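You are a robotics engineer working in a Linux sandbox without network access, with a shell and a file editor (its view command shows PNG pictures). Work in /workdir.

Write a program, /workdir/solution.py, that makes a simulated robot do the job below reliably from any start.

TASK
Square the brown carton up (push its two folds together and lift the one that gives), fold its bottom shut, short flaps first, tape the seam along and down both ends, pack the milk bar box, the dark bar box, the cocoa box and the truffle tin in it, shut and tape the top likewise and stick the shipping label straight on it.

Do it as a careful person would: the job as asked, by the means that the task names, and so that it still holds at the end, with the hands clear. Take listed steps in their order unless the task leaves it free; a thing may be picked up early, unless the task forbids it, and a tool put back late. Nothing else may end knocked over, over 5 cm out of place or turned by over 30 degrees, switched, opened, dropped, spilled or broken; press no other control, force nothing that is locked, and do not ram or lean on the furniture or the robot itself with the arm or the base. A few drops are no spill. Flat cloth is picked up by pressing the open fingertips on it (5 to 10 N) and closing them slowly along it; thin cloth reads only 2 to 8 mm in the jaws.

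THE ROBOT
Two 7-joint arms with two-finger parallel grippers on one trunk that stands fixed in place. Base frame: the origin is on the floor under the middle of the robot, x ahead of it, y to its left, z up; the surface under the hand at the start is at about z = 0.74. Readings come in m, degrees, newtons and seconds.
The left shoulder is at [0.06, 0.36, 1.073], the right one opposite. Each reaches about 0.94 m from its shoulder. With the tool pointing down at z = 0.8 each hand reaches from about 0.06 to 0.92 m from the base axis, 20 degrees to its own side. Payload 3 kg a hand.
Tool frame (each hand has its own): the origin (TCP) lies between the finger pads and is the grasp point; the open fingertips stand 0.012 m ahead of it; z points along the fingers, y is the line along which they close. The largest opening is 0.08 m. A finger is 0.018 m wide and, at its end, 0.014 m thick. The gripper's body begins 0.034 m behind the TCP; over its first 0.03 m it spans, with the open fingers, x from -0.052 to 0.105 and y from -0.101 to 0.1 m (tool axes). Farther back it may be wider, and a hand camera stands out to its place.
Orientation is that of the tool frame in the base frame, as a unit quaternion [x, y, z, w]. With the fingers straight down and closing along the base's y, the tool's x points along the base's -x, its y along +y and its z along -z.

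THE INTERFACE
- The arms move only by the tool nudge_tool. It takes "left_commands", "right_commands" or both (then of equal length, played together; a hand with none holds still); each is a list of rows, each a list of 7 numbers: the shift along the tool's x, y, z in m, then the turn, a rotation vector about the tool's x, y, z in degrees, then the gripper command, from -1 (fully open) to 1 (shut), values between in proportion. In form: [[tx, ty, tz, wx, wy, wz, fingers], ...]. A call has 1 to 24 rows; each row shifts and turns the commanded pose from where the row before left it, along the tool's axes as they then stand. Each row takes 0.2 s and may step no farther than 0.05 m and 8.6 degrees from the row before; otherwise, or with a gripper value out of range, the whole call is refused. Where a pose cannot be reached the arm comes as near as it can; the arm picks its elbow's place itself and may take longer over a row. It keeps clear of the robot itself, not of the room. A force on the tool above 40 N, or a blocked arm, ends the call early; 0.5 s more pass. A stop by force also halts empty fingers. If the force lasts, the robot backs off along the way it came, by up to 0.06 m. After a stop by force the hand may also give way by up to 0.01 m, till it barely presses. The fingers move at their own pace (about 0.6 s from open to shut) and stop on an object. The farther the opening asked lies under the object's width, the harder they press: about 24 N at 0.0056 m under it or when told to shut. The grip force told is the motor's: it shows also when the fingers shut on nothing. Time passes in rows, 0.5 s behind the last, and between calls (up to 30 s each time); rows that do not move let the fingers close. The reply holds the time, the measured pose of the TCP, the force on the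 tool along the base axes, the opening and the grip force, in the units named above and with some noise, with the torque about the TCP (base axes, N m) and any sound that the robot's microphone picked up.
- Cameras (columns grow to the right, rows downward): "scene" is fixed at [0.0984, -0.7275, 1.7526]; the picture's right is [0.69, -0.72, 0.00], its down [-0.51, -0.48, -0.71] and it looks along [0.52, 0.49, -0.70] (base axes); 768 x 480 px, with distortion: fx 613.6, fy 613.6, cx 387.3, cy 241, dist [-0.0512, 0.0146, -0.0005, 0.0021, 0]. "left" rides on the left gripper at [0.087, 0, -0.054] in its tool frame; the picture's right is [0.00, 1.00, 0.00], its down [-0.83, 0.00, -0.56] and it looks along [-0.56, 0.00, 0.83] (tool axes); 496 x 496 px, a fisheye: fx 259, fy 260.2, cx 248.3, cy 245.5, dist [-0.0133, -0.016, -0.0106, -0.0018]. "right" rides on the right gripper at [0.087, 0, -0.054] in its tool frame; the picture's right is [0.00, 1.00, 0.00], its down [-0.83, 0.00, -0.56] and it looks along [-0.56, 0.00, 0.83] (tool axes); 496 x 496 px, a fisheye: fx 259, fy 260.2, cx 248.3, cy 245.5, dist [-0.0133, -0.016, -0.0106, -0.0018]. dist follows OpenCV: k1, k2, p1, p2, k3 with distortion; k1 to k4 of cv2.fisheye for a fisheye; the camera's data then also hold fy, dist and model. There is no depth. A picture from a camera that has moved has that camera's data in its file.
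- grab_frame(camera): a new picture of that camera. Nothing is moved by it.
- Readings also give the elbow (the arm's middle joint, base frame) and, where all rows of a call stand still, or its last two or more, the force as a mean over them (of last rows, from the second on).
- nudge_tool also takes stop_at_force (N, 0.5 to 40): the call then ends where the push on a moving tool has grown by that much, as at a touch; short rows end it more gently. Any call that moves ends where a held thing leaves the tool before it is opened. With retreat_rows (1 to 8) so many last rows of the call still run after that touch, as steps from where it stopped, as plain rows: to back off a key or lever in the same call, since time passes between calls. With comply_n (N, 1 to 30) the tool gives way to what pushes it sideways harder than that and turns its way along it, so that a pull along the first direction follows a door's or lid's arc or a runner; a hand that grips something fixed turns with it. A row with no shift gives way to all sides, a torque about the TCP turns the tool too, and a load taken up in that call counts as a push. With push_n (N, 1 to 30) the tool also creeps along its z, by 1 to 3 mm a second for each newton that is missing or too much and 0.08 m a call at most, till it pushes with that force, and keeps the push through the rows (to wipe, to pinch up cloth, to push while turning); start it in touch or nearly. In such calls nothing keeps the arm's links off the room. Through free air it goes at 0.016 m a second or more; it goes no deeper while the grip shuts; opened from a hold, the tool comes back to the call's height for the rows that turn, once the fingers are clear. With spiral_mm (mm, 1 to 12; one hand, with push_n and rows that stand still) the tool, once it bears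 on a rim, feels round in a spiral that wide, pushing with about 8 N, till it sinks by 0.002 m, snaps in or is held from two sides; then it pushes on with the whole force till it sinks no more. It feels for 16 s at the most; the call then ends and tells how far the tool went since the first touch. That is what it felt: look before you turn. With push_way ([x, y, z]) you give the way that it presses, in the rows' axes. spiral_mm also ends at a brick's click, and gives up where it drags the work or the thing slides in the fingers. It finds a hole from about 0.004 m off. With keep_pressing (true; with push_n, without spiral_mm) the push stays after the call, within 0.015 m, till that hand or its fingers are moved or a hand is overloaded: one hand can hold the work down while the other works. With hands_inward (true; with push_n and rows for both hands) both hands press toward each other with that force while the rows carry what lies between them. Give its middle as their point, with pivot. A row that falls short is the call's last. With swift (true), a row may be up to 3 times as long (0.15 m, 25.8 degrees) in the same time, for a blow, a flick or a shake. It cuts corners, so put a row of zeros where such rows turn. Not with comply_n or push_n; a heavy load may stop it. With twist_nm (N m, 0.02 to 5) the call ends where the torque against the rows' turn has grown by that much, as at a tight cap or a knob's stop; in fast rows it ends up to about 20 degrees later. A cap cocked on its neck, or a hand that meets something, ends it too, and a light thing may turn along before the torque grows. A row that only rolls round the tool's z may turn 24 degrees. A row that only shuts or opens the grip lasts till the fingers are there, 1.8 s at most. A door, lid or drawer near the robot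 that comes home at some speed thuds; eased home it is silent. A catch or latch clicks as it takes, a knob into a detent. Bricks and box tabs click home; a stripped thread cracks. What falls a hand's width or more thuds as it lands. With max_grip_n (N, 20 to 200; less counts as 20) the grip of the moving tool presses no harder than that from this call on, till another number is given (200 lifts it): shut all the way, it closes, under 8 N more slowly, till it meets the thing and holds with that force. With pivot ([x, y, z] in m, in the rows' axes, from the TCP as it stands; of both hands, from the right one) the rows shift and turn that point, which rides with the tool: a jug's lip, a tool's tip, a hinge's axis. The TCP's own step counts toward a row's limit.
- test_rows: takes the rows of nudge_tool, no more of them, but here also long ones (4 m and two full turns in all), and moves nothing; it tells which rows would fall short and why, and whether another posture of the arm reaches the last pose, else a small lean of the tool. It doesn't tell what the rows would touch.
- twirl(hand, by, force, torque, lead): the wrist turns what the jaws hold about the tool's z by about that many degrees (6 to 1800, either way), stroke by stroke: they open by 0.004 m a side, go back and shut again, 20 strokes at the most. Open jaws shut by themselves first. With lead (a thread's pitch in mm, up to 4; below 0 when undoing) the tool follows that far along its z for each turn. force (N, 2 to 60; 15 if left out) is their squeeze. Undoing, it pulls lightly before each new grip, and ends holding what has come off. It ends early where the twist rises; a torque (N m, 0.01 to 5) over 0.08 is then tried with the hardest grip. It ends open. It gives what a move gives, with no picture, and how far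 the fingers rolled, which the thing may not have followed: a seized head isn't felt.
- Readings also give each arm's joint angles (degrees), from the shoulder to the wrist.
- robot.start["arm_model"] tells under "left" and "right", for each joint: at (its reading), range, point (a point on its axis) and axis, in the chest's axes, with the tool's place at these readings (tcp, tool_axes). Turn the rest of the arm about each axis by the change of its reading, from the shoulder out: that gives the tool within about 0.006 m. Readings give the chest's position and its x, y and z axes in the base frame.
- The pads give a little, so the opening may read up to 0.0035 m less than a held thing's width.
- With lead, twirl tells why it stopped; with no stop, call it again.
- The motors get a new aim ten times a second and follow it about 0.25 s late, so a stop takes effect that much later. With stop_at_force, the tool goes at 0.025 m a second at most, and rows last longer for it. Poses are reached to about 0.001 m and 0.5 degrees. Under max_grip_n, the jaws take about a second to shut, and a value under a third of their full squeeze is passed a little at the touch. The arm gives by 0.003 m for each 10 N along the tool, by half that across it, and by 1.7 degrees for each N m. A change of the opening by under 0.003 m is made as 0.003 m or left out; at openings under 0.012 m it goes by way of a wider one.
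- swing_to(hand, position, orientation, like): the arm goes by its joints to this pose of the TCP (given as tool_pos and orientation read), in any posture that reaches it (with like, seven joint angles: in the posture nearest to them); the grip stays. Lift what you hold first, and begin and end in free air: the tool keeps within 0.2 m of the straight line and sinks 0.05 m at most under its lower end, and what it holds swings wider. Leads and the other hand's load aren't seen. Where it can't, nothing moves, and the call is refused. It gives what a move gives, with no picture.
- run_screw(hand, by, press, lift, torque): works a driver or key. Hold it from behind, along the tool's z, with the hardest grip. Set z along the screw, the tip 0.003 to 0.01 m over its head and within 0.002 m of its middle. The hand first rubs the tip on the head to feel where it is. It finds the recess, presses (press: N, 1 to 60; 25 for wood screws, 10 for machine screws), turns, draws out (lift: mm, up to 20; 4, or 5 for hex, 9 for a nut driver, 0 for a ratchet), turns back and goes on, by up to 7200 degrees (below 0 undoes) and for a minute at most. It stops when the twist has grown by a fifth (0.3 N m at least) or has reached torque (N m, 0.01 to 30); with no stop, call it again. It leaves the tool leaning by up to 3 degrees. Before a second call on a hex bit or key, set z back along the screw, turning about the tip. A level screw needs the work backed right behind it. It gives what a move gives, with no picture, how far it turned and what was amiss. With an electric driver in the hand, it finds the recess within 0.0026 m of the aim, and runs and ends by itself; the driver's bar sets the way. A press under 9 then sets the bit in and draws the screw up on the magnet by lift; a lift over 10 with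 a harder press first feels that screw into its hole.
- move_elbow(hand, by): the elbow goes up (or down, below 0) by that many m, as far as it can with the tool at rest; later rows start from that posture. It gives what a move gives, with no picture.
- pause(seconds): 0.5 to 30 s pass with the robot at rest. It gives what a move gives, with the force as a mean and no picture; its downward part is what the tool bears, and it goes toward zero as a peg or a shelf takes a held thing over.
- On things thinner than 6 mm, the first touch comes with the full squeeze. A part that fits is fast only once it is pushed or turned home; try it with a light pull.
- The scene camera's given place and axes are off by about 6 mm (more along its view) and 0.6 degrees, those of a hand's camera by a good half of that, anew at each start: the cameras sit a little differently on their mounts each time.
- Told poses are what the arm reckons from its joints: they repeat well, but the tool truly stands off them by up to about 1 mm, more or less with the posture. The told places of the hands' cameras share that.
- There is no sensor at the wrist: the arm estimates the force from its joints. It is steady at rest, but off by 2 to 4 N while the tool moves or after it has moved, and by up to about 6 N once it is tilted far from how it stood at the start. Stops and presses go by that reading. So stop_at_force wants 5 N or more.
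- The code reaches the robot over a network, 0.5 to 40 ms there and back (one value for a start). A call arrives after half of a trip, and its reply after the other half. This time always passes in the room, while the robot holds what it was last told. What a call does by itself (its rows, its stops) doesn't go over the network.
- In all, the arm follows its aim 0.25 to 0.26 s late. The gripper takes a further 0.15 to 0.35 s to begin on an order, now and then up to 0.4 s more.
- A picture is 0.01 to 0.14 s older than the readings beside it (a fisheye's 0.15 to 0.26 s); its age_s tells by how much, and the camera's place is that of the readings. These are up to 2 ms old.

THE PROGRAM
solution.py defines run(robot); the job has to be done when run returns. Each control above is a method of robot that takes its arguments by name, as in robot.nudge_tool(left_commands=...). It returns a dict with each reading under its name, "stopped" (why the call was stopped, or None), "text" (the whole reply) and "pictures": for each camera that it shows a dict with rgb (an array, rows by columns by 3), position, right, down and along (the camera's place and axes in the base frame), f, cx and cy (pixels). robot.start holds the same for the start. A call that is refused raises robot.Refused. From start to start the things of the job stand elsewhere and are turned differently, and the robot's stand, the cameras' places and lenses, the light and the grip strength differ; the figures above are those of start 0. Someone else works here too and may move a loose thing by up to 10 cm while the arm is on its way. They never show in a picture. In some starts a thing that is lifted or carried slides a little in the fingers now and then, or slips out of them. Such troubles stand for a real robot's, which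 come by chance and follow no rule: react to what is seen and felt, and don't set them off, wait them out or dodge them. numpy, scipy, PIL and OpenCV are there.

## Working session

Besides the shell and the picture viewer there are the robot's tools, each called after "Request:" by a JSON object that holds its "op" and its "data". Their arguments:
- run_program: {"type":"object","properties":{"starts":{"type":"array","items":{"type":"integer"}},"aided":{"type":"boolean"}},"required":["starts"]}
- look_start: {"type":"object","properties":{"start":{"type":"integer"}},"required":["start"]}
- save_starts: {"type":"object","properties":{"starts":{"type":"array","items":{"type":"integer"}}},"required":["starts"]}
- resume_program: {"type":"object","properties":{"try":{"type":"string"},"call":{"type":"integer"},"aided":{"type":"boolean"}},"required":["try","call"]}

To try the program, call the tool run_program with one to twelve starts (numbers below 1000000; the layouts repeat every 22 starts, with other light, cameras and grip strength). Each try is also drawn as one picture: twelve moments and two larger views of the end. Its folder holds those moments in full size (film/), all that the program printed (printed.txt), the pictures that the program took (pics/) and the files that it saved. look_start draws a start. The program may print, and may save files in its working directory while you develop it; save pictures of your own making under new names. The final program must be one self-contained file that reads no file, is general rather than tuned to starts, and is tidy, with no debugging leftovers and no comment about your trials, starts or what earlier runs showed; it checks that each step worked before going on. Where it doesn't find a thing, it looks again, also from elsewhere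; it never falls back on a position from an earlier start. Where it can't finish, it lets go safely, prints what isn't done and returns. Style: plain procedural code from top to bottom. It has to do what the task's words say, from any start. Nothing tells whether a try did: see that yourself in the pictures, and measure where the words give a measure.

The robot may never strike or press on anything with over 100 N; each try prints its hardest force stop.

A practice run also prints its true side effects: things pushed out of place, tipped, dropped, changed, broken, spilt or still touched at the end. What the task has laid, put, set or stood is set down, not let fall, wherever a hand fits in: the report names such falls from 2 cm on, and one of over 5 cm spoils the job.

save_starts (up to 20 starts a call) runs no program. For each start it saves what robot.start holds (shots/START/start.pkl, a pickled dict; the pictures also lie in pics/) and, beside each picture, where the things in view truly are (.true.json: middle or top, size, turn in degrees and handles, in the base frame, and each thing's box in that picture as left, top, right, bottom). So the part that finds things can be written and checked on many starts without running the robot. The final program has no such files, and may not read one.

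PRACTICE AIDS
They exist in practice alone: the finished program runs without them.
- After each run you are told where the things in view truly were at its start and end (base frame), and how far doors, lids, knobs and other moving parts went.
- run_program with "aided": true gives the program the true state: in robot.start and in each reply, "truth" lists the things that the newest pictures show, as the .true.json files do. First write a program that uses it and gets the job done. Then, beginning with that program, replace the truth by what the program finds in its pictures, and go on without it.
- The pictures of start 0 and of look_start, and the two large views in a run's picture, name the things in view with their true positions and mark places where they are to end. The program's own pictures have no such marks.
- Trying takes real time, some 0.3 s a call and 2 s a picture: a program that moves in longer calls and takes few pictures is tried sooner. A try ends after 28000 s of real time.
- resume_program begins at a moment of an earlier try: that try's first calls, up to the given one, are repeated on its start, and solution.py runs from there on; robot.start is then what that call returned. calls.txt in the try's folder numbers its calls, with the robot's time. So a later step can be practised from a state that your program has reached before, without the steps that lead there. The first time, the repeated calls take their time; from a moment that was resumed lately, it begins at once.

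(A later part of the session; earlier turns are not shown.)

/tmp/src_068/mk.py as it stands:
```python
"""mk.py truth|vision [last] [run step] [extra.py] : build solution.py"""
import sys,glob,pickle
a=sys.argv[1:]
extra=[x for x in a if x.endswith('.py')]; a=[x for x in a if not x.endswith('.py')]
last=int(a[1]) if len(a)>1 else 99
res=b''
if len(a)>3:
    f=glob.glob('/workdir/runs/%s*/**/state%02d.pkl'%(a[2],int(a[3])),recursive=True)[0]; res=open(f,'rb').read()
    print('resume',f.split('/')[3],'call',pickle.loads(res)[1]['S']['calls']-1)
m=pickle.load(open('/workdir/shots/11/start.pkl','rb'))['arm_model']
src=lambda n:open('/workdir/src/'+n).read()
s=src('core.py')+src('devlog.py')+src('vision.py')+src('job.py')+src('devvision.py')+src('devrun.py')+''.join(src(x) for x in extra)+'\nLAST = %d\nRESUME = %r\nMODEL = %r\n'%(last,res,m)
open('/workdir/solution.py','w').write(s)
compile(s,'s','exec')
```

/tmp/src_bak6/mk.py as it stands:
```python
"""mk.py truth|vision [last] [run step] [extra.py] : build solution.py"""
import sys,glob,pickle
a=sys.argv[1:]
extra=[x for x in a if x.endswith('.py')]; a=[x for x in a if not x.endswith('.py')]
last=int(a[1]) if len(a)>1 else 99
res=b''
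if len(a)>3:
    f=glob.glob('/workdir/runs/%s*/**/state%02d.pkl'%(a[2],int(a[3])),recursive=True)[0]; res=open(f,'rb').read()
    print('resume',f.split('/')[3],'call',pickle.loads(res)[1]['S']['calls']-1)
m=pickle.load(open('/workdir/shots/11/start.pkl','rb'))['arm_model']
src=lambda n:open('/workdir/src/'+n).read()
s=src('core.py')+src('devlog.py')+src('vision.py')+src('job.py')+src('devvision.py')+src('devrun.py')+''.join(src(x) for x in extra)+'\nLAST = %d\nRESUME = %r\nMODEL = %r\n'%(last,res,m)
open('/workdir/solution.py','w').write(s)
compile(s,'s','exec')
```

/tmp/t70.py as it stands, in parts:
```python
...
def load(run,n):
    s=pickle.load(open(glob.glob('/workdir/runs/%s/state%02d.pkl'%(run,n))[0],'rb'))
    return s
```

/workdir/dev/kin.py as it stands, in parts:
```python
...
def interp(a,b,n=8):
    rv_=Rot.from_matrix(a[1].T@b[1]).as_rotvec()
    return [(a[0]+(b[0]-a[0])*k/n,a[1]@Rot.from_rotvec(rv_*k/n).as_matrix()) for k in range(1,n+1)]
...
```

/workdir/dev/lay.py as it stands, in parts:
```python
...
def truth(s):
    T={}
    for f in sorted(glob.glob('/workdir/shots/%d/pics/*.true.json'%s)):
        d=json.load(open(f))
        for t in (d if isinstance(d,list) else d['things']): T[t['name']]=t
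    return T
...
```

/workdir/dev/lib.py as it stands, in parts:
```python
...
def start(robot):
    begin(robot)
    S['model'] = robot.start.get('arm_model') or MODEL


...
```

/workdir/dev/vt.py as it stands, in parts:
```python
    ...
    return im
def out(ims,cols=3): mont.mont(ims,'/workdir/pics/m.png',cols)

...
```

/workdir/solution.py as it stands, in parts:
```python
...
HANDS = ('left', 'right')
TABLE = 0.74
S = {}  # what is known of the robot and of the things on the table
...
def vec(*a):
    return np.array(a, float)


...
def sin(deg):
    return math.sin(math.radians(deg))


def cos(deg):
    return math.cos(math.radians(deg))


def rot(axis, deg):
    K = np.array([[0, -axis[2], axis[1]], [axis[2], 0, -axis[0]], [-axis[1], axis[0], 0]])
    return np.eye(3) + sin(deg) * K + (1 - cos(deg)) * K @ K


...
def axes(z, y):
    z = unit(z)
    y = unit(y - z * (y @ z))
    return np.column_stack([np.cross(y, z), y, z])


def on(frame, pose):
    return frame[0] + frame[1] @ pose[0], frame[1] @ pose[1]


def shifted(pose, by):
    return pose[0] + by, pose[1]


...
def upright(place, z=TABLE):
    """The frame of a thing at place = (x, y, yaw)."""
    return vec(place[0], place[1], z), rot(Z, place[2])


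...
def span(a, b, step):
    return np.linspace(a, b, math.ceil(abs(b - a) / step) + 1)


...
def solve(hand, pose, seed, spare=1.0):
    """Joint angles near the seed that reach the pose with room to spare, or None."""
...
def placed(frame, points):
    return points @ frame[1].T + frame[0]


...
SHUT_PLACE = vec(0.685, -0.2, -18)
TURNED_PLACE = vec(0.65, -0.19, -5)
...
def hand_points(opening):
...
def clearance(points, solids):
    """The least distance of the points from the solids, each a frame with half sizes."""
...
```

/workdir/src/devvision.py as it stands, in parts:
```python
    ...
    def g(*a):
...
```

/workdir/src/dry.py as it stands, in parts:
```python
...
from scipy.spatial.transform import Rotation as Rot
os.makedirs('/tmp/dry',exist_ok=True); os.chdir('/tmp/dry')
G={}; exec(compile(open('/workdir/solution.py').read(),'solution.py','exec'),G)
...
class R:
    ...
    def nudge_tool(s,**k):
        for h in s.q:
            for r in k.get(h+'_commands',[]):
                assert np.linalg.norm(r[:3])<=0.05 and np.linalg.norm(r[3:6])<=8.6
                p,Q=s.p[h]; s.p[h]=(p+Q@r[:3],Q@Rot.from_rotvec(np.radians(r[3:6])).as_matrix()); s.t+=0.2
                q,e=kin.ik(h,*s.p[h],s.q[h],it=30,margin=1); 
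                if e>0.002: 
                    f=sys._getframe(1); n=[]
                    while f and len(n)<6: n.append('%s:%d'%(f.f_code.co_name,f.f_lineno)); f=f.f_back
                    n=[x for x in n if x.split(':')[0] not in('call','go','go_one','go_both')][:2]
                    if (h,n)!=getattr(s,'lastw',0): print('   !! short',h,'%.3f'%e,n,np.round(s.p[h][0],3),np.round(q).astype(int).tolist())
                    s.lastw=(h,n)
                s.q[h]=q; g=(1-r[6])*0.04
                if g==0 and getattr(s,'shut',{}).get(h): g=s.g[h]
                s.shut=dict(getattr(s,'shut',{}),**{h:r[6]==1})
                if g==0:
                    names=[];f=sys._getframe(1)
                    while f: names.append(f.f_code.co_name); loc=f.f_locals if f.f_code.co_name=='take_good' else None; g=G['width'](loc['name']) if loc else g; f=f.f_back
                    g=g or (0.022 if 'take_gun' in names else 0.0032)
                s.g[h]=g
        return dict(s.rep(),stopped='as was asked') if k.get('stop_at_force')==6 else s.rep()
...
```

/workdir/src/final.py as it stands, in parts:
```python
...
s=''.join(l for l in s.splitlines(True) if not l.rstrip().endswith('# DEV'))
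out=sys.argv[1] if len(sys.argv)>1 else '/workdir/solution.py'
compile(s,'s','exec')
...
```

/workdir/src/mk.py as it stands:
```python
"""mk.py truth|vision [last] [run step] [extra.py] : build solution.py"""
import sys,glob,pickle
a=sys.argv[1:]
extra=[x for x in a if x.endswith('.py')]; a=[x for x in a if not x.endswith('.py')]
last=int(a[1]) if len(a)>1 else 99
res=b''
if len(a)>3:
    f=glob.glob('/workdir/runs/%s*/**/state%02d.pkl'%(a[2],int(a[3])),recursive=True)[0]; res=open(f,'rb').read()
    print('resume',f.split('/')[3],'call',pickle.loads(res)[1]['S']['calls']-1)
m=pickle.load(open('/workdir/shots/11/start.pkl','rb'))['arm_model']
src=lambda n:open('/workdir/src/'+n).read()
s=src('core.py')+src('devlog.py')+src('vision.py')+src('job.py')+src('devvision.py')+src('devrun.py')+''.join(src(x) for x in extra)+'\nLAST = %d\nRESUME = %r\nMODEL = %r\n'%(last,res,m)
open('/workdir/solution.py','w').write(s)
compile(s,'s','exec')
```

Request:
{"op": "run_program", "data": {"starts": [20,21,91,92]}}

```text
start 20: the program ran to its end; ended at 703 s after 429 calls; force stops 8, the hardest at 40 N; side effects: none; picture: runs/100_start20/film.png
truly, at the start (base frame, m): brown carton middle [0.702, -0.209, 0.742], turned -99.0 degrees; milk bar box middle [0.655, 0.274, 0.758], turned -174.0 degrees; brown carton inside top [0.658, -0.202, 0.818], turned -99.0 degrees; dark bar box middle [0.67, 0.136, 0.758], turned 54.0 degrees; cocoa box middle [0.809, 0.252, 0.758], turned 133.0 degrees; truffle tin middle [0.666, 0.011, 0.758], turned 23.0 degrees; shipping label middle [0.77, 0.013, 0.815], turned -87.0 degrees; brown carton left bottom flap middle [0.623, -0.161, 0.748], turned to 0.0 degrees (shut 90.0, open 0.0); brown carton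 front bottom flap middle [0.614, -0.195, 0.742], turned to 0.0 degrees (shut 90.0, open 0.0); brown carton back bottom flap middle [0.59, -0.343, 0.751], turned to 0.0 degrees (shut 90.0, open 0.0); brown carton left wall middle [0.707, -0.175, 0.748], turned to 2.0 degrees (shut 90.0, open 0.0); brown carton back wall middle [0.677, -0.357, 0.751], turned to 178.0 degrees (shut 90.0, open 0.0); brown carton left top flap middle [0.791, -0.188, 0.748], turned to 0.0 degrees (shut 90.0, open 0.0); brown carton front top flap middle [0.789, -0.224, 0.742], turned to 0.0 degrees (shut 90.0, open 0.0); brown carton back top flap middle [0.765, -0.372, 0.751], turned to 0.0 degrees (shut 90.0, open 0.0); label feeder middle [0.796, 0.014, 0.777], turned -87.0 degrees
truly, at the end (base frame, m): brown carton middle [0.662, -0.271, 0.866], turned -17.0 degrees; milk bar box middle [0.655, 0.274, 0.758], turned -174.0 degrees; brown carton inside top [0.684, -0.197, 0.911], turned -17.0 degrees; dark bar box middle [0.67, 0.136, 0.758], turned 54.0 degrees; cocoa box middle [0.812, 0.247, 0.758], turned 103.0 degrees; truffle tin middle [0.584, 0.176, 0.758], turned 24.0 degrees; shipping label middle [0.77, 0.013, 0.815], turned -87.0 degrees; brown carton back bottom flap middle [0.702, -0.162, 0.917], turned to 90.3 degrees (shut 90.0, open 0.0); brown carton front bottom flap middle [0.673, -0.234, 0.917], turned to 90.3 degrees (shut 90.0, open 0.0); brown carton back wall middle [0.713, -0.126, 0.866], turned to 92.6 degrees (shut 90.0, open 0.0); brown carton left bottom flap middle [0.616, -0.178, 0.913], turned to 90.0 degrees (shut 90.0, open 0.0); brown carton right bottom flap middle [0.758, -0.218, 0.913], turned to 90.0 degrees (shut 90.0, open 0.0); brown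 carton left wall middle [0.58, -0.166, 0.866], turned to 87.4 degrees (shut 90.0, open 0.0); brown carton right wall middle [0.794, -0.231, 0.866], turned to 87.4 degrees (shut 90.0, open 0.0); brown carton back top flap middle [0.713, -0.127, 0.778], turned to 1.5 degrees (shut 90.0, open 0.0); label feeder middle [0.796, 0.014, 0.777], turned -87.0 degrees
truly, parts that move: brown carton left bottom flap turns from 90 (shut) to 0 (open) degrees: 0 at the start, -0.4 to 121 on the way, 90 at the end; brown carton front bottom flap turns from 90 (shut) to 0 (open) degrees: 0 at the start, -61.5 to 90.3 on the way, 90.3 at the end; brown carton back bottom flap turns from 90 (shut) to 0 (open) degrees: 0 at the start, -61.5 to 90.3 on the way, 90.3 at the end; brown carton left wall turns from 90 (shut) to 0 (open) degrees: 2 at the start, 2 to 134.9 on the way, 87.4 at the end; brown carton back wall turns from 90 (shut) to 0 (open) degrees: 178 at the start, 45.1 to 178 on the way, 92.6 at the end; brown carton left top flap turns from 90 (shut) to 0 (open) degrees: 0 at the start, -0.1 to 0 on the way, -0.1 at the end; brown carton front top flap turns from 90 (shut) to 0 (open) degrees: 0 at the start, -0.1 to 4 on the way, 0.5 at the end; brown carton back top flap turns from 90 (shut) to 0 (open) degrees: 0 at the start, 0 to 5.9 on the way, 1.5 at the end
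make_room: a move was stopped: stopped in row 2 (left hand): the held thing left the tool; the commanded pose is now the measured one
turn_over: a move was stopped: stopped in row 5 (left hand): the force on the tool passed its limit at 40 N (the readings are from after the stop); the commanded pose is now the measured one
turn_over: a move was stopped: stopped in row 5 (left hand): the force on the tool passed its limit at 40 N (the readings are from after the stop); the commanded pose is now the measured one
turn_over: a move was stopped: stopped in row 5 (left hand): the force on the tool passed its limit at 40 N (the readings are from after the stop); the commanded pose is now the measured one
turn_over: a move was stopped: stopped in row 5 (left hand): the force on the tool passed its limit at 40 N (the readings are from after the stop); the commanded pose is now the measured one
turn_over: a move was stopped: stopped in row 5 (left hand): the force on the tool passed its limit at 40 N (the readings are from after the stop); the commanded pose is now the measured one
turn_over: a move was stopped: stopped in row 5 (left hand): the force on the tool passed its limit at 40 N (the readings are from after the stop); the commanded pose is now the measured one
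turn_over: a move was stopped: stopped in row 5 (left hand): the force on the tool passed its limit at 40 N (the readings are from after the stop); the commanded pose is now the measured one
turn_over: a move was stopped: stopped in row 5 (left hand): the force on the tool passed its limit at 40 N (the readings are from after the stop); the commanded pose is now the measured one
Not done: turning the carton over, opening its top, packing the milk bar box, packing the dark bar box, packing the cocoa box, packing the truffle tin, folding the short top flaps, sliding the carton back, folding the long top flaps, taping the top, sticking the label on.

start 21: the program ran to its end; ended at 1023 s after 609 calls; force stops 0; side effects: none; picture: runs/100_start21/film.png
truly, at the start (base frame, m): brown carton middle [0.643, -0.232, 0.742], turned -84.0 degrees; milk bar box middle [0.619, -0.013, 0.758], turned 150.0 degrees; brown carton inside top [0.599, -0.237, 0.818], turned -84.0 degrees; dark bar box middle [0.741, -0.025, 0.758], turned -29.0 degrees; cocoa box middle [0.723, 0.104, 0.758], turned -75.0 degrees; truffle tin middle [0.608, 0.106, 0.758], turned -150.0 degrees; shipping label middle [0.873, 0.044, 0.815], turned -59.0 degrees; brown carton front bottom flap middle [0.555, -0.241, 0.742], turned to 0.0 degrees (shut 90.0, open 0.0); brown carton left bottom flap middle [0.555, -0.206, 0.748], turned to 0.0 degrees (shut 90.0, open 0.0); brown carton back bottom flap middle [0.57, -0.391, 0.751], turned to 0.0 degrees (shut 90.0, open 0.0); brown carton left wall middle [0.64, -0.198, 0.748], turned to 2.0 degrees (shut 90.0, open 0.0); brown carton back wall middle [0.658, -0.382, 0.751], turned to 178.0 degrees (shut 90.0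, open 0.0); brown carton right bottom flap middle [0.577, -0.425, 0.744], turned to -0.0 degrees (shut 90.0, open 0.0); brown carton right wall middle [0.662, -0.417, 0.744], turned to 2.0 degrees (shut 90.0, open 0.0); brown carton left top flap middle [0.724, -0.189, 0.748], turned to 0.0 degrees (shut 90.0, open 0.0); brown carton front top flap middle [0.732, -0.224, 0.742], turned to 0.0 degrees (shut 90.0, open 0.0)
truly, at the end (base frame, m): brown carton middle [0.666, -0.273, 0.792], turned 161.0 degrees; shipping label middle [0.696, -0.166, 0.845], turned -109.0 degrees; brown carton front top flap middle [0.679, -0.237, 0.843], turned to 90.2 degrees (shut 90.0, open 0.0); brown carton right top flap middle [0.618, -0.175, 0.839], turned to 89.9 degrees (shut 90.0, open 0.0); brown carton back top flap middle [0.697, -0.162, 0.843], turned to 90.2 degrees (shut 90.0, open 0.0); brown carton left top flap middle [0.757, -0.224, 0.839], turned to 89.9 degrees (shut 90.0, open 0.0); brown carton right wall middle [0.582, -0.164, 0.792], turned to 87.5 degrees (shut 90.0, open 0.0); brown carton back wall middle [0.709, -0.126, 0.792], turned to 92.5 degrees (shut 90.0, open 0.0); brown carton left wall middle [0.794, -0.235, 0.792], turned to 87.5 degrees (shut 90.0, open 0.0)
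truly, parts that move: brown carton front bottom flap turns from 90 (shut) to 0 (open) degrees: 0 at the start, -61.9 to 90.3 on the way, 90 at the end; brown carton left bottom flap turns from 90 (shut) to 0 (open) degrees: 0 at the start, 0 to 122.9 on the way, 89.7 at the end; brown carton back bottom flap turns from 90 (shut) to 0 (open) degrees: 0 at the start, -61.5 to 90.3 on the way, 90 at the end; brown carton left wall turns from 90 (shut) to 0 (open) degrees: 2 at the start, 2 to 134.3 on the way, 87.5 at the end; brown carton back wall turns from 90 (shut) to 0 (open) degrees: 178 at the start, 45.7 to 178 on the way, 92.5 at the end; brown carton right bottom flap turns from 90 (shut) to 0 (open) degrees: -0 at the start, -0 to 130.3 on the way, 89.7 at the end; brown carton right wall turns from 90 (shut) to 0 (open) degrees: 2 at the start, 2 to 134.3 on the way, 87.5 at the end; brown carton left top flap turns from 90 (shut) to 0 (open) degrees: 0 at the start, -88.5 to 130.6 on the way, 89.9 at the end
The carton is packed, taped and labelled.

start 91: the program ran to its end; ended at 1155 s after 673 calls; force stops 0; side effects: none; picture: runs/100_start91/film.png
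truly, at the start (base frame, m): brown carton middle [0.738, -0.21, 0.742], turned -83.0 degrees; milk bar box middle [0.61, 0.017, 0.758], turned 29.0 degrees; brown carton inside top [0.694, -0.216, 0.818], turned -83.0 degrees; dark bar box middle [0.746, -0.005, 0.758], turned 20.0 degrees; cocoa box middle [0.723, 0.105, 0.758], turned -116.0 degrees; truffle tin middle [0.61, 0.19, 0.758], turned 12.0 degrees; shipping label middle [0.869, 0.136, 0.815], turned -94.0 degrees; brown carton back bottom flap middle [0.669, -0.37, 0.751], turned to 0.0 degrees (shut 90.0, open 0.0); brown carton front bottom flap middle [0.65, -0.222, 0.742], turned to 0.0 degrees (shut 90.0, open 0.0); brown carton left bottom flap middle [0.649, -0.186, 0.748], turned to 0.0 degrees (shut 90.0, open 0.0); brown carton right bottom flap middle [0.677, -0.405, 0.744], turned to -0.0 degrees (shut 90.0, open 0.0); brown carton back wall middle [0.757, -0.359, 0.751], turned to 178.0 degrees (shut 90.0, open 0.0); brown carton left wall middle [0.734, -0.176, 0.748], turned to 2.0 degrees (shut 90.0, open 0.0); brown carton back top flap middle [0.845, -0.348, 0.751], turned to 0.0 degrees (shut 90.0, open 0.0); brown carton left top flap middle [0.818, -0.165, 0.748], turned to 0.0 degrees (shut 90.0, open 0.0); brown carton front top flap middle [0.826, -0.199, 0.742], turned to 0.0 degrees (shut 90.0, open 0.0)
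truly, at the end (base frame, m): brown carton middle [0.665, -0.271, 0.792], turned 161.0 degrees; shipping label middle [0.701, -0.163, 0.845], turned -109.0 degrees; brown carton front top flap middle [0.678, -0.235, 0.843], turned to 90.2 degrees (shut 90.0, open 0.0); brown carton right top flap middle [0.619, -0.173, 0.839], turned to 89.9 degrees (shut 90.0, open 0.0); brown carton back top flap middle [0.698, -0.161, 0.843], turned to 90.2 degrees (shut 90.0, open 0.0); brown carton left top flap middle [0.757, -0.223, 0.839], turned to 89.9 degrees (shut 90.0, open 0.0); brown carton right wall middle [0.582, -0.162, 0.792], turned to 88.1 degrees (shut 90.0, open 0.0); brown carton back wall middle [0.71, -0.124, 0.792], turned to 91.9 degrees (shut 90.0, open 0.0); brown carton left wall middle [0.794, -0.234, 0.792], turned to 88.1 degrees (shut 90.0, open 0.0)
truly, parts that move: brown carton back bottom flap turns from 90 (shut) to 0 (open) degrees: 0 at the start, -61.9 to 90.3 on the way, 90 at the end; brown carton front bottom flap turns from 90 (shut) to 0 (open) degrees: 0 at the start, -61.8 to 90.2 on the way, 90 at the end; brown carton left bottom flap turns from 90 (shut) to 0 (open) degrees: 0 at the start, 0 to 124.9 on the way, 89.7 at the end; brown carton right bottom flap turns from 90 (shut) to 0 (open) degrees: -0 at the start, -0 to 129.6 on the way, 89.7 at the end; brown carton back wall turns from 90 (shut) to 0 (open) degrees: 178 at the start, 45 to 178 on the way, 91.9 at the end; brown carton left wall turns from 90 (shut) to 0 (open) degrees: 2 at the start, 2 to 135 on the way, 88.1 at the end; brown carton back top flap turns from 90 (shut) to 0 (open) degrees: 0 at the start, -61.1 to 90.3 on the way, 90.2 at the end; brown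 carton left top flap turns from 90 (shut) to 0 (open) degrees: 0 at the start, -88.4 to 129.8 on the way, 89.9 at the end
pack: a move was stopped: stopped in row 4 (left hand): the held thing left the tool; the commanded pose is now the measured one
The carton is packed, taped and labelled.

start 92: the program ran to its end; ended at 1060 s after 625 calls; force stops 0; side effects: none; picture: runs/100_start92/film.png
truly, at the start (base frame, m): brown carton middle [0.692, -0.07, 0.742], turned -80.0 degrees; milk bar box middle [0.613, 0.117, 0.758], turned 86.0 degrees; brown carton inside top [0.648, -0.077, 0.818], turned -80.0 degrees; dark bar box middle [0.792, 0.14, 0.758], turned -97.0 degrees; cocoa box middle [0.827, 0.309, 0.758], turned -117.0 degrees; truffle tin middle [0.641, 0.265, 0.758], turned -91.0 degrees; shipping label middle [0.927, 0.165, 0.815], turned -89.0 degrees; brown carton left bottom flap middle [0.602, -0.05, 0.748], turned to 0.0 degrees (shut 90.0, open 0.0); brown carton front bottom flap middle [0.604, -0.085, 0.742], turned to 0.0 degrees (shut 90.0, open 0.0); brown carton back bottom flap middle [0.63, -0.233, 0.751], turned to 0.0 degrees (shut 90.0, open 0.0); brown carton left wall middle [0.686, -0.035, 0.748], turned to 2.0 degrees (shut 90.0, open 0.0); brown carton right bottom flap middle [0.64, -0.266, 0.744], turned to -0.0 degrees (shut 90.0, open 0.0); brown carton back wall middle [0.718, -0.217, 0.751], turned to 178.0 degrees (shut 90.0, open 0.0); brown carton right wall middle [0.724, -0.252, 0.744], turned to 2.0 degrees (shut 90.0, open 0.0); brown carton left top flap middle [0.769, -0.02, 0.748], turned to 0.0 degrees (shut 90.0, open 0.0); brown carton front top flap middle [0.779, -0.054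, 0.742], turned to 0.0 degrees (shut 90.0, open 0.0)
truly, at the end (base frame, m): brown carton middle [0.665, -0.272, 0.792], turned 162.0 degrees; shipping label middle [0.701, -0.164, 0.845], turned -108.0 degrees; brown carton front top flap middle [0.677, -0.236, 0.843], turned to 90.2 degrees (shut 90.0, open 0.0); brown carton right top flap middle [0.617, -0.174, 0.839], turned to 89.9 degrees (shut 90.0, open 0.0); brown carton back top flap middle [0.696, -0.161, 0.843], turned to 90.2 degrees (shut 90.0, open 0.0); brown carton left top flap middle [0.756, -0.223, 0.839], turned to 89.9 degrees (shut 90.0, open 0.0); brown carton right wall middle [0.58, -0.163, 0.792], turned to 87.5 degrees (shut 90.0, open 0.0); brown carton back wall middle [0.708, -0.124, 0.792], turned to 92.5 degrees (shut 90.0, open 0.0); brown carton left wall middle [0.793, -0.234, 0.792], turned to 87.5 degrees (shut 90.0, open 0.0)
truly, parts that move: brown carton left bottom flap turns from 90 (shut) to 0 (open) degrees: 0 at the start, 0 to 123.1 on the way, 89.7 at the end; brown carton front bottom flap turns from 90 (shut) to 0 (open) degrees: 0 at the start, -61.1 to 90.3 on the way, 90 at the end; brown carton back bottom flap turns from 90 (shut) to 0 (open) degrees: 0 at the start, -61.9 to 90.3 on the way, 90 at the end; brown carton left wall turns from 90 (shut) to 0 (open) degrees: 2 at the start, 2 to 134.5 on the way, 87.5 at the end; brown carton right bottom flap turns from 90 (shut) to 0 (open) degrees: -0 at the start, -0 to 127.2 on the way, 89.7 at the end; brown carton back wall turns from 90 (shut) to 0 (open) degrees: 178 at the start, 45.5 to 178 on the way, 92.5 at the end; brown carton right wall turns from 90 (shut) to 0 (open) degrees: 2 at the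 start, 2 to 134.5 on the way, 87.5 at the end; brown carton left top flap turns from 90 (shut) to 0 (open) degrees: 0 at the start, -88.3 to 130.1 on the way, 89.9 at the end
pack: a move was stopped: stopped in row 5 (left hand): the held thing left the tool; the commanded pose is now the measured one
The carton is packed, taped and labelled.
```

View /workdir/runs/100_start20/film.png

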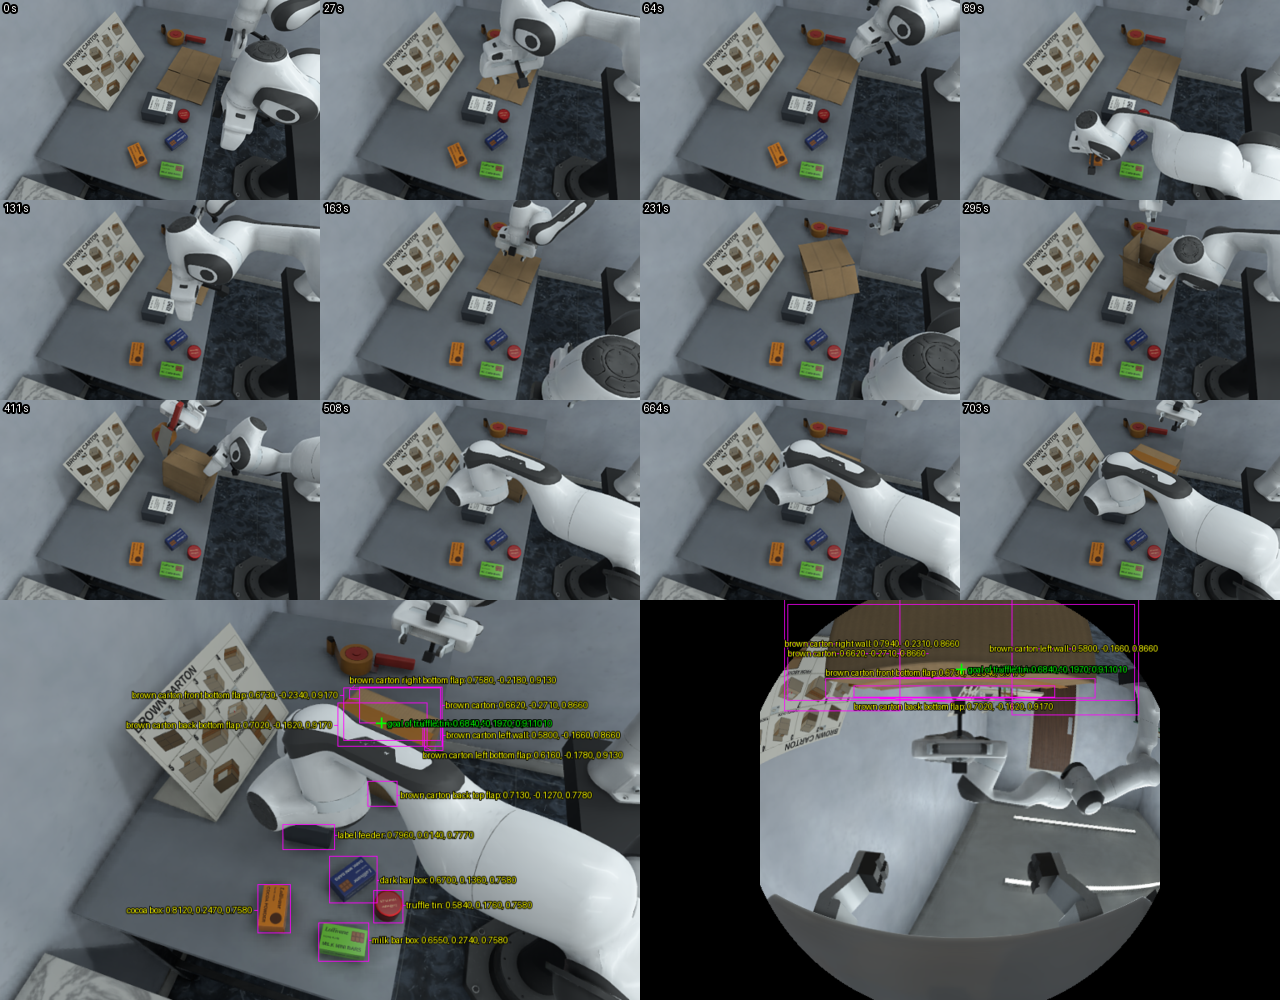

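```bash
cd /workdir; ls runs/100_start20 runs/100_start20/film | head -40; sed -n '300,345p' runs/100_start20/calls.txt | cut -c1-220
```

```text
runs/100_start20:
calls.txt
film
film.png
pics
printed.txt
solution.py

runs/100_start20/film:
00_0s.png
01_27s.png
02_64s.png
03_89s.png
04_131s.png
05_163s.png
06_231s.png
07_295s.png
08_411s.png
09_508s.png
10_664s.png
11_703s.png
300 497.4 s swing_to
301 499.6 s nudge_tool
302 500.6 s pause
303 500.7 s grab_frame
304 501.7 s pause
305 501.8 s grab_frame
306 502.7 s nudge_tool
307 503.8 s pause
308 503.8 s grab_frame
309 508.0 s nudge_tool
310 511.7 s nudge_tool
311 513.3 s nudge_tool
312 514.6 s nudge_tool
313 515.5 s nudge_tool
314 516.9 s nudge_tool
315 517.8 s nudge_tool
316 519.1 s nudge_tool
317 519.9 s nudge_tool
318 520.8 s nudge_tool
319 524.7 s nudge_tool
320 528.3 s nudge_tool
321 529.3 s pause
322 529.3 s grab_frame
323 530.4 s pause
324 530.4 s grab_frame
325 534.5 s nudge_tool
326 538.1 s nudge_tool
327 539.6 s nudge_tool
328 541.0 s nudge_tool
329 541.9 s nudge_tool
330 543.2 s nudge_tool
331 544.2 s nudge_tool
332 545.3 s nudge_tool
333 546.1 s nudge_tool
334 547.1 s nudge_tool
335 550.3 s nudge_tool
336 553.4 s nudge_tool
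337 554.4 s pause
338 554.5 s grab_frame
339 555.5 s pause
340 555.6 s grab_frame
341 558.7 s nudge_tool
342 561.7 s nudge_tool
343 563.2 s nudge_tool
344 564.6 s nudge_tool
345 565.5 s nudge_tool
```

View /workdir/runs/100_start20/film/11_703s.png

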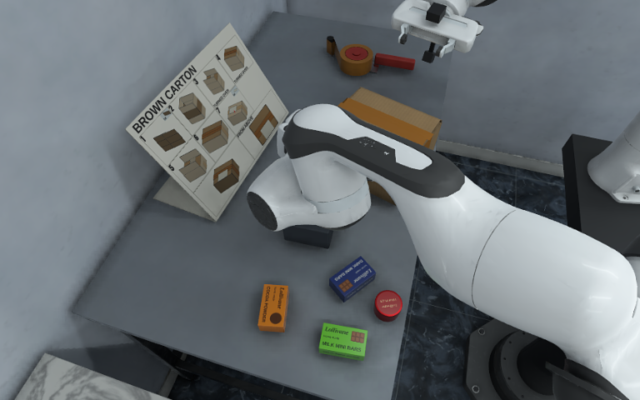

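```bash
cd /workdir; cat dev/lay.py | head -20; ls shots; python3 - <<'EOF'
import sys; sys.path.insert(0,'/workdir/dev')
import lay,os
for s in sorted(map(int,os.listdir('/workdir/shots'))):
    T=lay.truth(s)
    f=T.get('label feeder'); l=T.get('shipping label')
    print(s, f and (f['centre'],f['yaw'],f.get('size')), l and l['centre'], [n for n in T if 'brown' not in n and n not in('label feeder','shipping label','milk bar box','dark bar box','cocoa box','truffle tin')])
EOF
cat /tmp/t70.py
```

```text
import json,glob,numpy as np,cv2,math
def truth(s):
    T={}
    for f in sorted(glob.glob('/workdir/shots/%d/pics/*.true.json'%s)):
        d=json.load(open(f))
        for t in (d if isinstance(d,list) else d['things']): T[t['name']]=t
    return T
if __name__=='__main__':
    tiles=[]
    for s in range(20):
        T=truth(s); im=np.full((250,400,3),255,np.uint8)
        px=lambda p:(int((0.45-p[1])*320),int((1.1-p[0])*320))
        def rect(c,l,w,yaw,col):
            a=math.radians(yaw); e=np.array([math.cos(a),math.sin(a)]); n=np.array([-e[1],e[0]]); c=np.array(c[:2])
            cv2.polylines(im,[np.array([px(c+e*l/2*i+n*w/2*j) for i,j in((1,1),(1,-1),(-1,-1),(-1,1))])],True,col,1,cv2.LINE_AA)
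        for n,col in(('milk bar box',(0,160,0)),('dark bar box',(200,0,0)),('cocoa box',(0,130,255))):
            if n in T: rect(T[n]['centre'],.09,.052,T[n]['yaw'],col)
        if 'truffle tin' in T: cv2.circle(im,px(T['truffle tin']['centre']),9,(0,0,220),1)
        for n in T:
            if 'feeder' in n: rect(T[n]['centre'],T[n]['size'][0],T[n]['size'][1],T[n]['yaw'],(0,0,0))
0
1
10
11
12
13
14
15
16
17
18
19
2
3
4
5
6
7
8
9
0 None [0.88, 0.1, 0.815] []
1 None [0.832, 0.075, 0.815] []
2 None [0.915, 0.199, 0.815] []
3 None [0.869, 0.136, 0.815] []
4 None [0.927, 0.165, 0.815] []
5 None [0.88, 0.0, 0.815] []
6 None [0.888, 0.114, 0.815] ['red tape gun']
7 ([0.917, 0.076, 0.777], -84.0, [0.12, 0.118, 0.075]) [0.891, 0.073, 0.815] []
8 None [0.91, -0.05, 0.815] []
9 None [0.925, 0.176, 0.815] []
10 None [0.849, -0.039, 0.815] []
11 None [0.909, 0.049, 0.815] ['red tape gun']
12 None [0.88, 0.1, 0.815] []
13 None [0.875, 0.068, 0.815] []
14 ([0.888, -0.002, 0.777], -106.0, [0.12, 0.118, 0.075]) [0.863, 0.006, 0.815] []
15 None [0.858, -0.004, 0.815] []
16 None [0.904, 0.036, 0.815] ['chocolate fence', 'upper tree half', 'small slotted board', 'lower tree half']
17 None [0.876, 0.06, 0.815] []
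18 None [0.9, 0.054, 0.815] []
19 None [0.88, 0.05, 0.815] []
exec(open('/workdir/dev/vt.py').read())
st=pickle.load(open('/workdir/shots/11/start.pkl','rb'))
S['model']={h:{k:np.array(v) for k,v in st['arm_model'][h].items()} for h in HANDS}; S['chest']=vec(*st['chest position'])
def load(run,n):
    s=pickle.load(open(glob.glob('/workdir/runs/%s/state%02d.pkl'%(run,n))[0],'rb'))
    return s
```

```bash
cd /workdir; python3 src/mk.py vision >/dev/null; cat > /tmp/t80.py <<'EOF'
import re,sys
src=open('/workdir/src/dry.py').read()
src=src.replace("s.q[h]=q; g=","REC.append((G['S'].get('phase'),h,s.p[h],s.g[h],q,(G['S']['box']['place'].copy(),G['S']['box']['floored'],G['S']['lying'])));s.q[h]=q; g=")
REC=[]
sys.argv=['x','12']
exec(src)
import pickle; pickle.dump(REC,open('/tmp/rec80.pkl','wb'))
EOF
python3 /tmp/t80.py 2>&1 | tail; grep -h "label feeder\|shipping label" -o runs/*/printed.txt | head -1; grep -h "^#[0-9]* label (" runs/0{74,78,94,97,99}_*/log.txt | awk '{print $3,$4,$5}' | tr -d '()' | awk '{printf "%.2f %.2f %.0f\n",$1,$2,$3/5}' | sort | uniq -c | awk '{printf "(%s %s %d) ",$2,$3,$4*5}'
```

```text
awkward []
LIMIT right [-5, -14, 29, 170, 145, 73, -66]
LIMIT left [-30, 39, 43, 97, -13, 24, -208]
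The carton is packed, taped and labelled.
cpu 2.8
(0.83 0.07 0) (0.83 0.07 -5) (0.83 0.08 -5) (0.85 -0.00 0) (0.85 -0.04 -10) (0.86 -0.00 0) (0.86 0.01 -15) (0.87 0.07 -30) (0.87 0.14 -5) (0.88 0.00 0) (0.88 0.05 0) (0.88 0.05 0) (0.88 0.06 0) (0.88 0.10 0) (0.88 0.10 0) (0.89 0.07 5) (0.89 0.11 -15) (0.90 0.03 -15) (0.90 0.04 -15) (0.90 0.05 -10) (0.90 0.06 -10) (0.91 -0.05 -10) (0.91 0.05 0) (0.91 0.20 15) (0.92 0.16 0) (0.92 0.17 -10) (0.92 0.18 -10) (0.92 0.20 15) (0.93 0.17 0) (0.93 0.18 -10) 
```

```bash
cd /workdir; cat > /tmp/t81.py <<'EOF'
import pickle,numpy as np,cv2,os
os.chdir('/tmp/dry')
G={}; exec(compile(open('/workdir/solution.py').read(),'s','exec'),G); globals().update(G)
REC=pickle.load(open('/tmp/rec80.pkl','rb'))
labels=[(0.83,0.075,-3),(0.849,-0.039,-10),(0.858,-0.004,0),(0.863,0.006,-16),(0.875,0.068,-31),(0.88,0,0),(0.91,-0.05,-10),(0.77,0.013,3),(0.873,0.044,31),(0.927,0.165,0),(0.88,0.1,0)]
px=lambda p:(int((0.2-p[1])*700),int((1.0-p[0])*700))
tiles=[]
for ph in (2,3,4,5,6,7,8,9,10,11,12,13,14,15,16):
    im=np.full((350,350,3),255,np.uint8)
    for l in labels:
        f=upright(vec(*l))
        for c,h in ((vec(0.026,0,0),(0.06,0.059)),(vec(0,0,0),(0.057,0.038))):
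            P=placed(f,np.array([c+vec(i*h[0],j*h[1],0) for i,j in((1,1),(1,-1),(-1,-1),(-1,1))]))
            cv2.polylines(im,[np.array([px(p) for p in P])],True,(190,190,190) if l[0]>0.78 else (0,0,0),1)
    pts=[placed(p,hand_points(g)) for phase,h,p,g,q,_ in REC if phase==ph]
    if pts:
        P=np.vstack(pts)
        for lim,col in ((0.11,(255,200,120)),(0.085,(0,0,255))):
            for p in P[P[:,2]<TABLE+lim]: cv2.circle(im,px(p),1,col,-1)
    cv2.putText(im,str(ph),(5,20),0,0.6,(0,0,0),2); im[:,0]=0; im[0]=0
    tiles.append(im)
tiles+= [tiles[0]*0]*(16-len(tiles))
cv2.imwrite('/workdir/pics/m.png',np.vstack([np.hstack(tiles[i:i+4]) for i in range(0,16,4)]))
EOF
python3 /tmp/t81.py
```

```text
(no output)
```

View /workdir/pics/m.png

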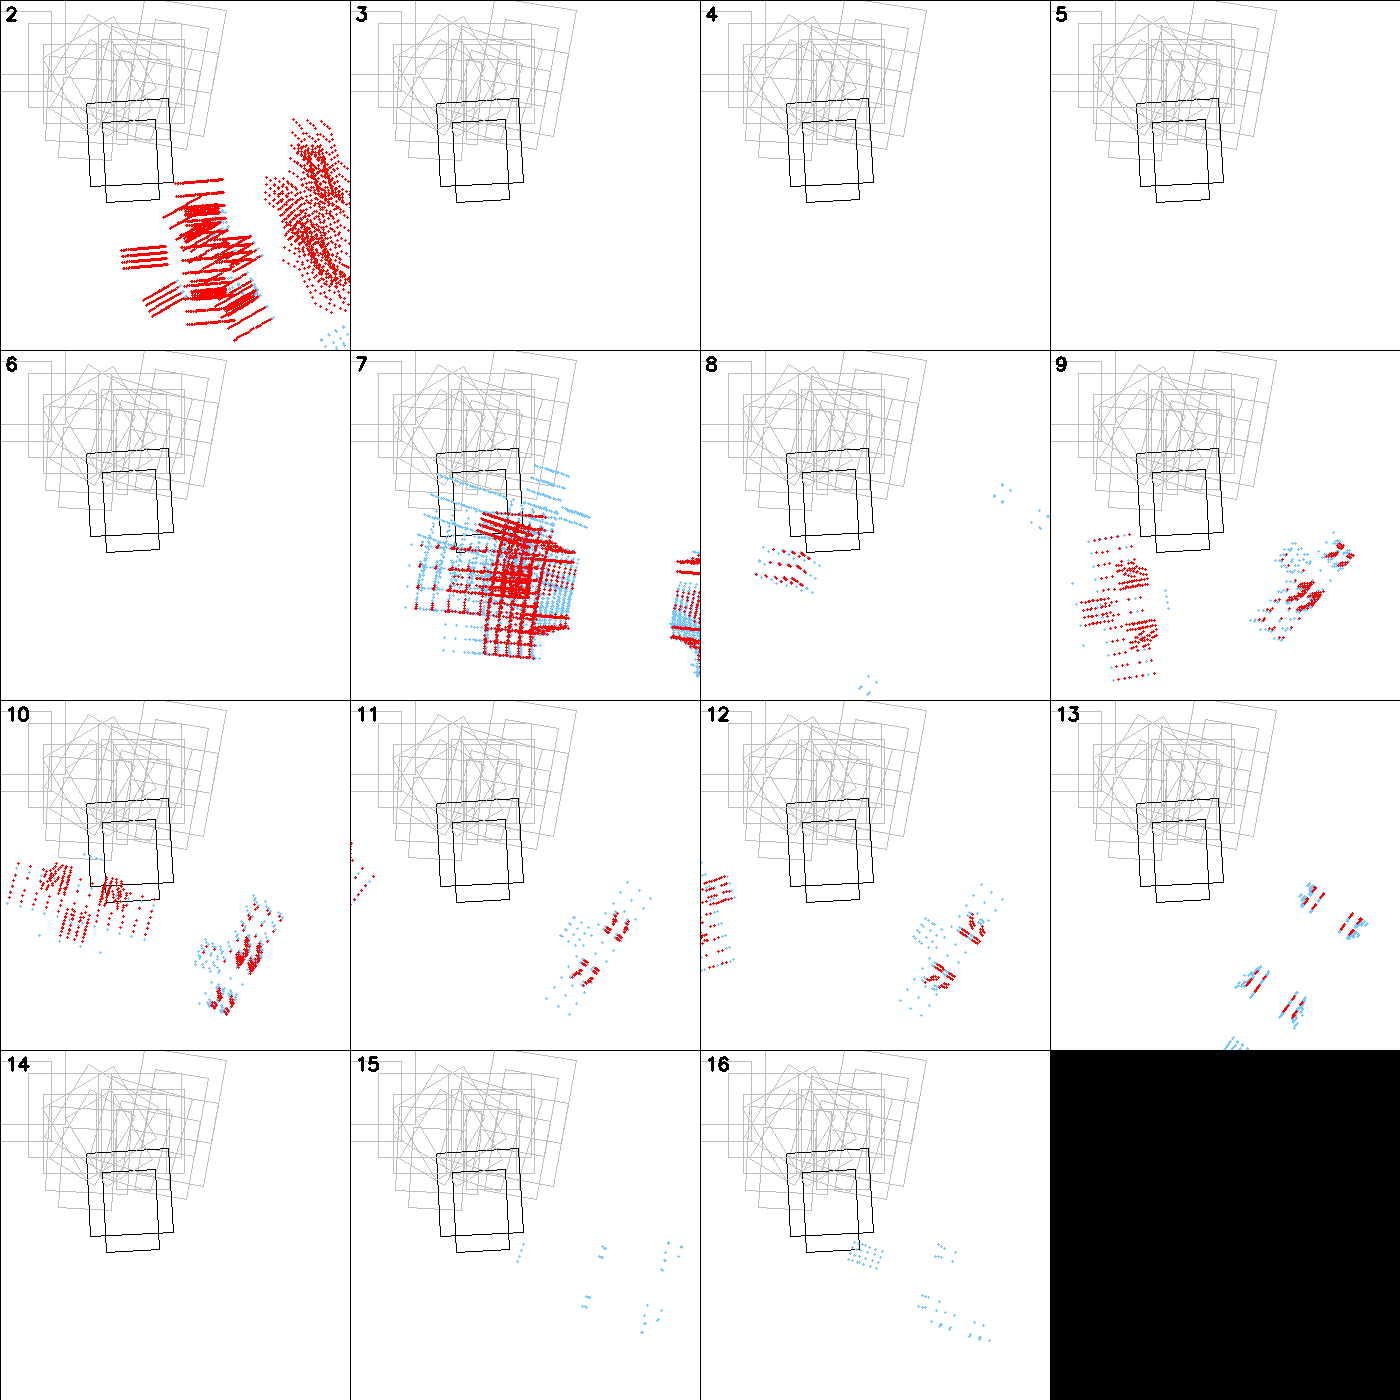

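```bash
cd /workdir; cat > /tmp/t82.py <<'EOF'
import pickle,numpy as np,cv2,os
os.chdir('/tmp/dry')
G={}; exec(compile(open('/workdir/solution.py').read(),'s','exec'),G); globals().update(G)
st=pickle.load(open('/workdir/shots/11/start.pkl','rb'))
S['model']={h:{k:np.array(v) for k,v in st['arm_model'][h].items()} for h in HANDS}; S['chest']=vec(*st['chest position'])
print(S['model']['left']['range'].T)
def clamp(place,angle,press=0.004,lift=0.02,tilt=None):
    height = 0.1136 * sin(angle) + max(0.126 * cos(angle), -0.053 * cos(angle)) + lift
    frame = on(upright(place, TABLE + height), (np.zeros(3), rot(Y, angle)))
    tilt = np.interp(angle, [20, 160], [10, -10]) if tilt is None else tilt
    pair = []
    for side in (1, -1):
        z, x = -side * cos(tilt) * Y - sin(tilt) * Z, side * sin(tilt) * Y - cos(tilt) * Z
        edge = 0.009 * np.sign(tilt)
        tip = vec(0, side * (0.0785 - press), edge - 0.008) + edge * x
        pair.append(on(frame, (tip - 0.012 * z, axes(z, np.cross(z, x)))))
    return pair
LIKE=((18, 60, 13, 66, 61, 68, -119), (-9, 22, 2, 128, 89, 61, -147))
def follow(pairs,likes=LIKE):
    out=[]
    for i,h in enumerate(HANDS):
        q=vec(*likes[i]); Q=[]
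        for p in pairs:
            q2=solve(h,p[i],q,0)
            if q2 is None: Q=None;break
            q=q2; Q.append(q)
        out.append(None if Q is None else np.array(Q))
    return out
def feeder(l):
    label=upright(vec(*l))
    return [(shifted(label, label[1] @ vec(0.026, 0, 0.0375)), vec(0.06, 0.06, 0.0375)),(shifted(label, 0.07 * Z), vec(0.06, 0.04, 0.008))]
def clr(pairs,l): return clearance(np.vstack([placed(p[0],hand_points(0.08)) for p in pairs]),feeder(l))
L=[(0.77,0.013,3),(0.76,-0.05,0),(0.8,-0.05,-20),(0.8,-0.05,20),(0.849,-0.039,-10),(0.83,0.075,-3)]
if __name__=='__main__':
  for T in (10,30,40,45,50,60):
    pairs=[clamp(SHUT_PLACE,0,-0.03,0,T),clamp(SHUT_PLACE,0,0.004,0,T)]
    print('tilt',T,[None if Q is None else Q[-1].astype(int).tolist() for Q in follow(pairs)],[int(1e3*clr(pairs,l)) for l in L])
  for P,P2 in [(SHUT_PLACE,TURNED_PLACE)]+[(vec(x,y,a),)*2 for x,y,a in ((0.65,-0.19,-5),(0.65,-0.23,-5),(0.65,-0.27,-5),(0.65,-0.31,-5),(0.65,-0.19,10),(0.65,-0.23,10),(0.65,-0.27,10),(0.65,-0.21,20))]:
    pairs=[clamp(P+(P2-P)*a/180,a) for a in span(0,180,9)]+[clamp(P2,180,tilt=t) for t in (-15,-20,-25)]+[clamp(P2,180,-0.02,0.001,-25)]
    print(P,P2,[int(1e3*clr(pairs,l)) for l in L])
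    for Q in follow([clamp(SHUT_PLACE,0)]+pairs): print('    ',None if Q is None else (Q.min(0).astype(int).tolist(),Q.max(0).astype(int).tolist()))
EOF
python3 /tmp/t82.py
```

```text
[[-164.  -99. -164.    6. -164.  -33. -209.]
 [ 164.   99.  164.  174.  164.  179.  119.]]
tilt 10 [[14, 75, 17, 48, 67, 74, -120], [-13, 37, 2, 115, 90, 76, -151]] [-29, -29, -4, -9, 16, 20]
tilt 30 [[20, 65, 9, 55, 57, 65, -113], [-6, 29, 1, 118, 82, 57, -141]] [-16, -16, -7, -6, 28, 5]
tilt 40 [[24, 63, 5, 57, 51, 63, -107], [-2, 26, 0, 118, 75, 49, -134]] [0, 0, 0, 3, 28, 16]
tilt 45 [[26, 62, 3, 57, 48, 62, -104], [0, 25, 0, 119, 70, 45, -129]] [10, 10, 10, 12, 30, 22]
tilt 50 [[28, 61, 0, 57, 45, 61, -101], [1, 24, 0, 119, 65, 42, -124]] [21, 21, 21, 23, 35, 28]
tilt 60 [[32, 61, -4, 55, 37, 61, -94], [5, 23, -2, 119, 53, 36, -112]] [43, 39, 41, 39, 50, 46]
[  0.685  -0.2   -18.   ] [ 0.65 -0.19 -5.  ] [-17, -25, -7, -7, 21, 14]
     ([9, 53, 12, 51, 67, 49, -120], [18, 72, 21, 86, 90, 77, 48])
     ([-15, 32, -4, 106, 74, 71, -150], [-4, 45, 3, 116, 90, 89, 32])
[ 0.65 -0.19 -5.  ] [ 0.65 -0.19 -5.  ] [-5, -10, -6, -7, 21, 29]
     ([5, 51, 15, 51, 67, 48, -137], [16, 72, 25, 91, 92, 74, 48])
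     ([-13, 34, -6, 106, 75, 72, -150], [-2, 45, 2, 116, 90, 94, 32])
[ 0.65 -0.23 -5.  ] [ 0.65 -0.23 -5.  ] [-7, -10, -10, -6, 17, 48]
     ([8, 54, 16, 51, 67, 46, -135], [20, 72, 27, 85, 93, 74, 51])
     ([-15, 34, -10, 104, 73, 76, -150], [-3, 46, 2, 116, 90, 97, 31])
[ 0.65 -0.27 -5.  ] [ 0.65 -0.27 -5.  ] [-7, -6, 3, 0, 19, 51]
     ([12, 57, 15, 51, 67, 44, -133], [24, 72, 28, 79, 93, 74, 55])
     ([-18, 34, -13, 101, 71, 76, -150], [-5, 48, 2, 116, 90, 101, 31])
[ 0.65 -0.31 -5.  ] [ 0.65 -0.31 -5.  ] [-4, -7, 13, 14, 42, 69]
     ([14, 62, 14, 51, 67, 43, -129], [28, 72, 28, 71, 92, 74, 60])
     ([-20, 34, -16, 98, 68, 76, -150], [-6, 50, 2, 116, 90, 104, 30])
[ 0.65 -0.19 10.  ] [ 0.65 -0.19 10.  ] [-6, -7, 8, 5, 57, 55]
     ([-4, 45, 18, 51, 67, 24, -153], [14, 72, 42, 101, 110, 74, 34])
     ([-13, 34, -13, 88, 64, 76, -150], [2, 55, 2, 116, 90, 105, 33])
[ 0.65 -0.23 10.  ] [ 0.65 -0.23 10.  ] [2, -6, 7, 12, 58, 70]
     ([-1, 48, 18, 51, 67, 21, -152], [14, 72, 44, 95, 111, 74, 37])
     ([-15, 34, -16, 85, 63, 76, -150], [0, 56, 2, 116, 90, 109, 32])
[ 0.65 -0.27 10.  ] [ 0.65 -0.27 10.  ] [19, -2, 13, 23, 65, 99]
     ([2, 52, 18, 51, 67, 19, -151], [14, 72, 46, 88, 111, 74, 41])
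     ([-18, 34, -18, 81, 61, 76, -150], [-1, 58, 2, 116, 90, 112, 32])
[ 0.65 -0.21 20.  ] [ 0.65 -0.21 20.  ] [19, -2, 29, 34, 80, 94]
     ([-14, 46, 18, 51, 67, 0, -167], [14, 80, 64, 102, 128, 74, -7])
     ([-13, 34, -17, 71, 58, 76, -150], [3, 64, 2, 116, 90, 115, 35])
```

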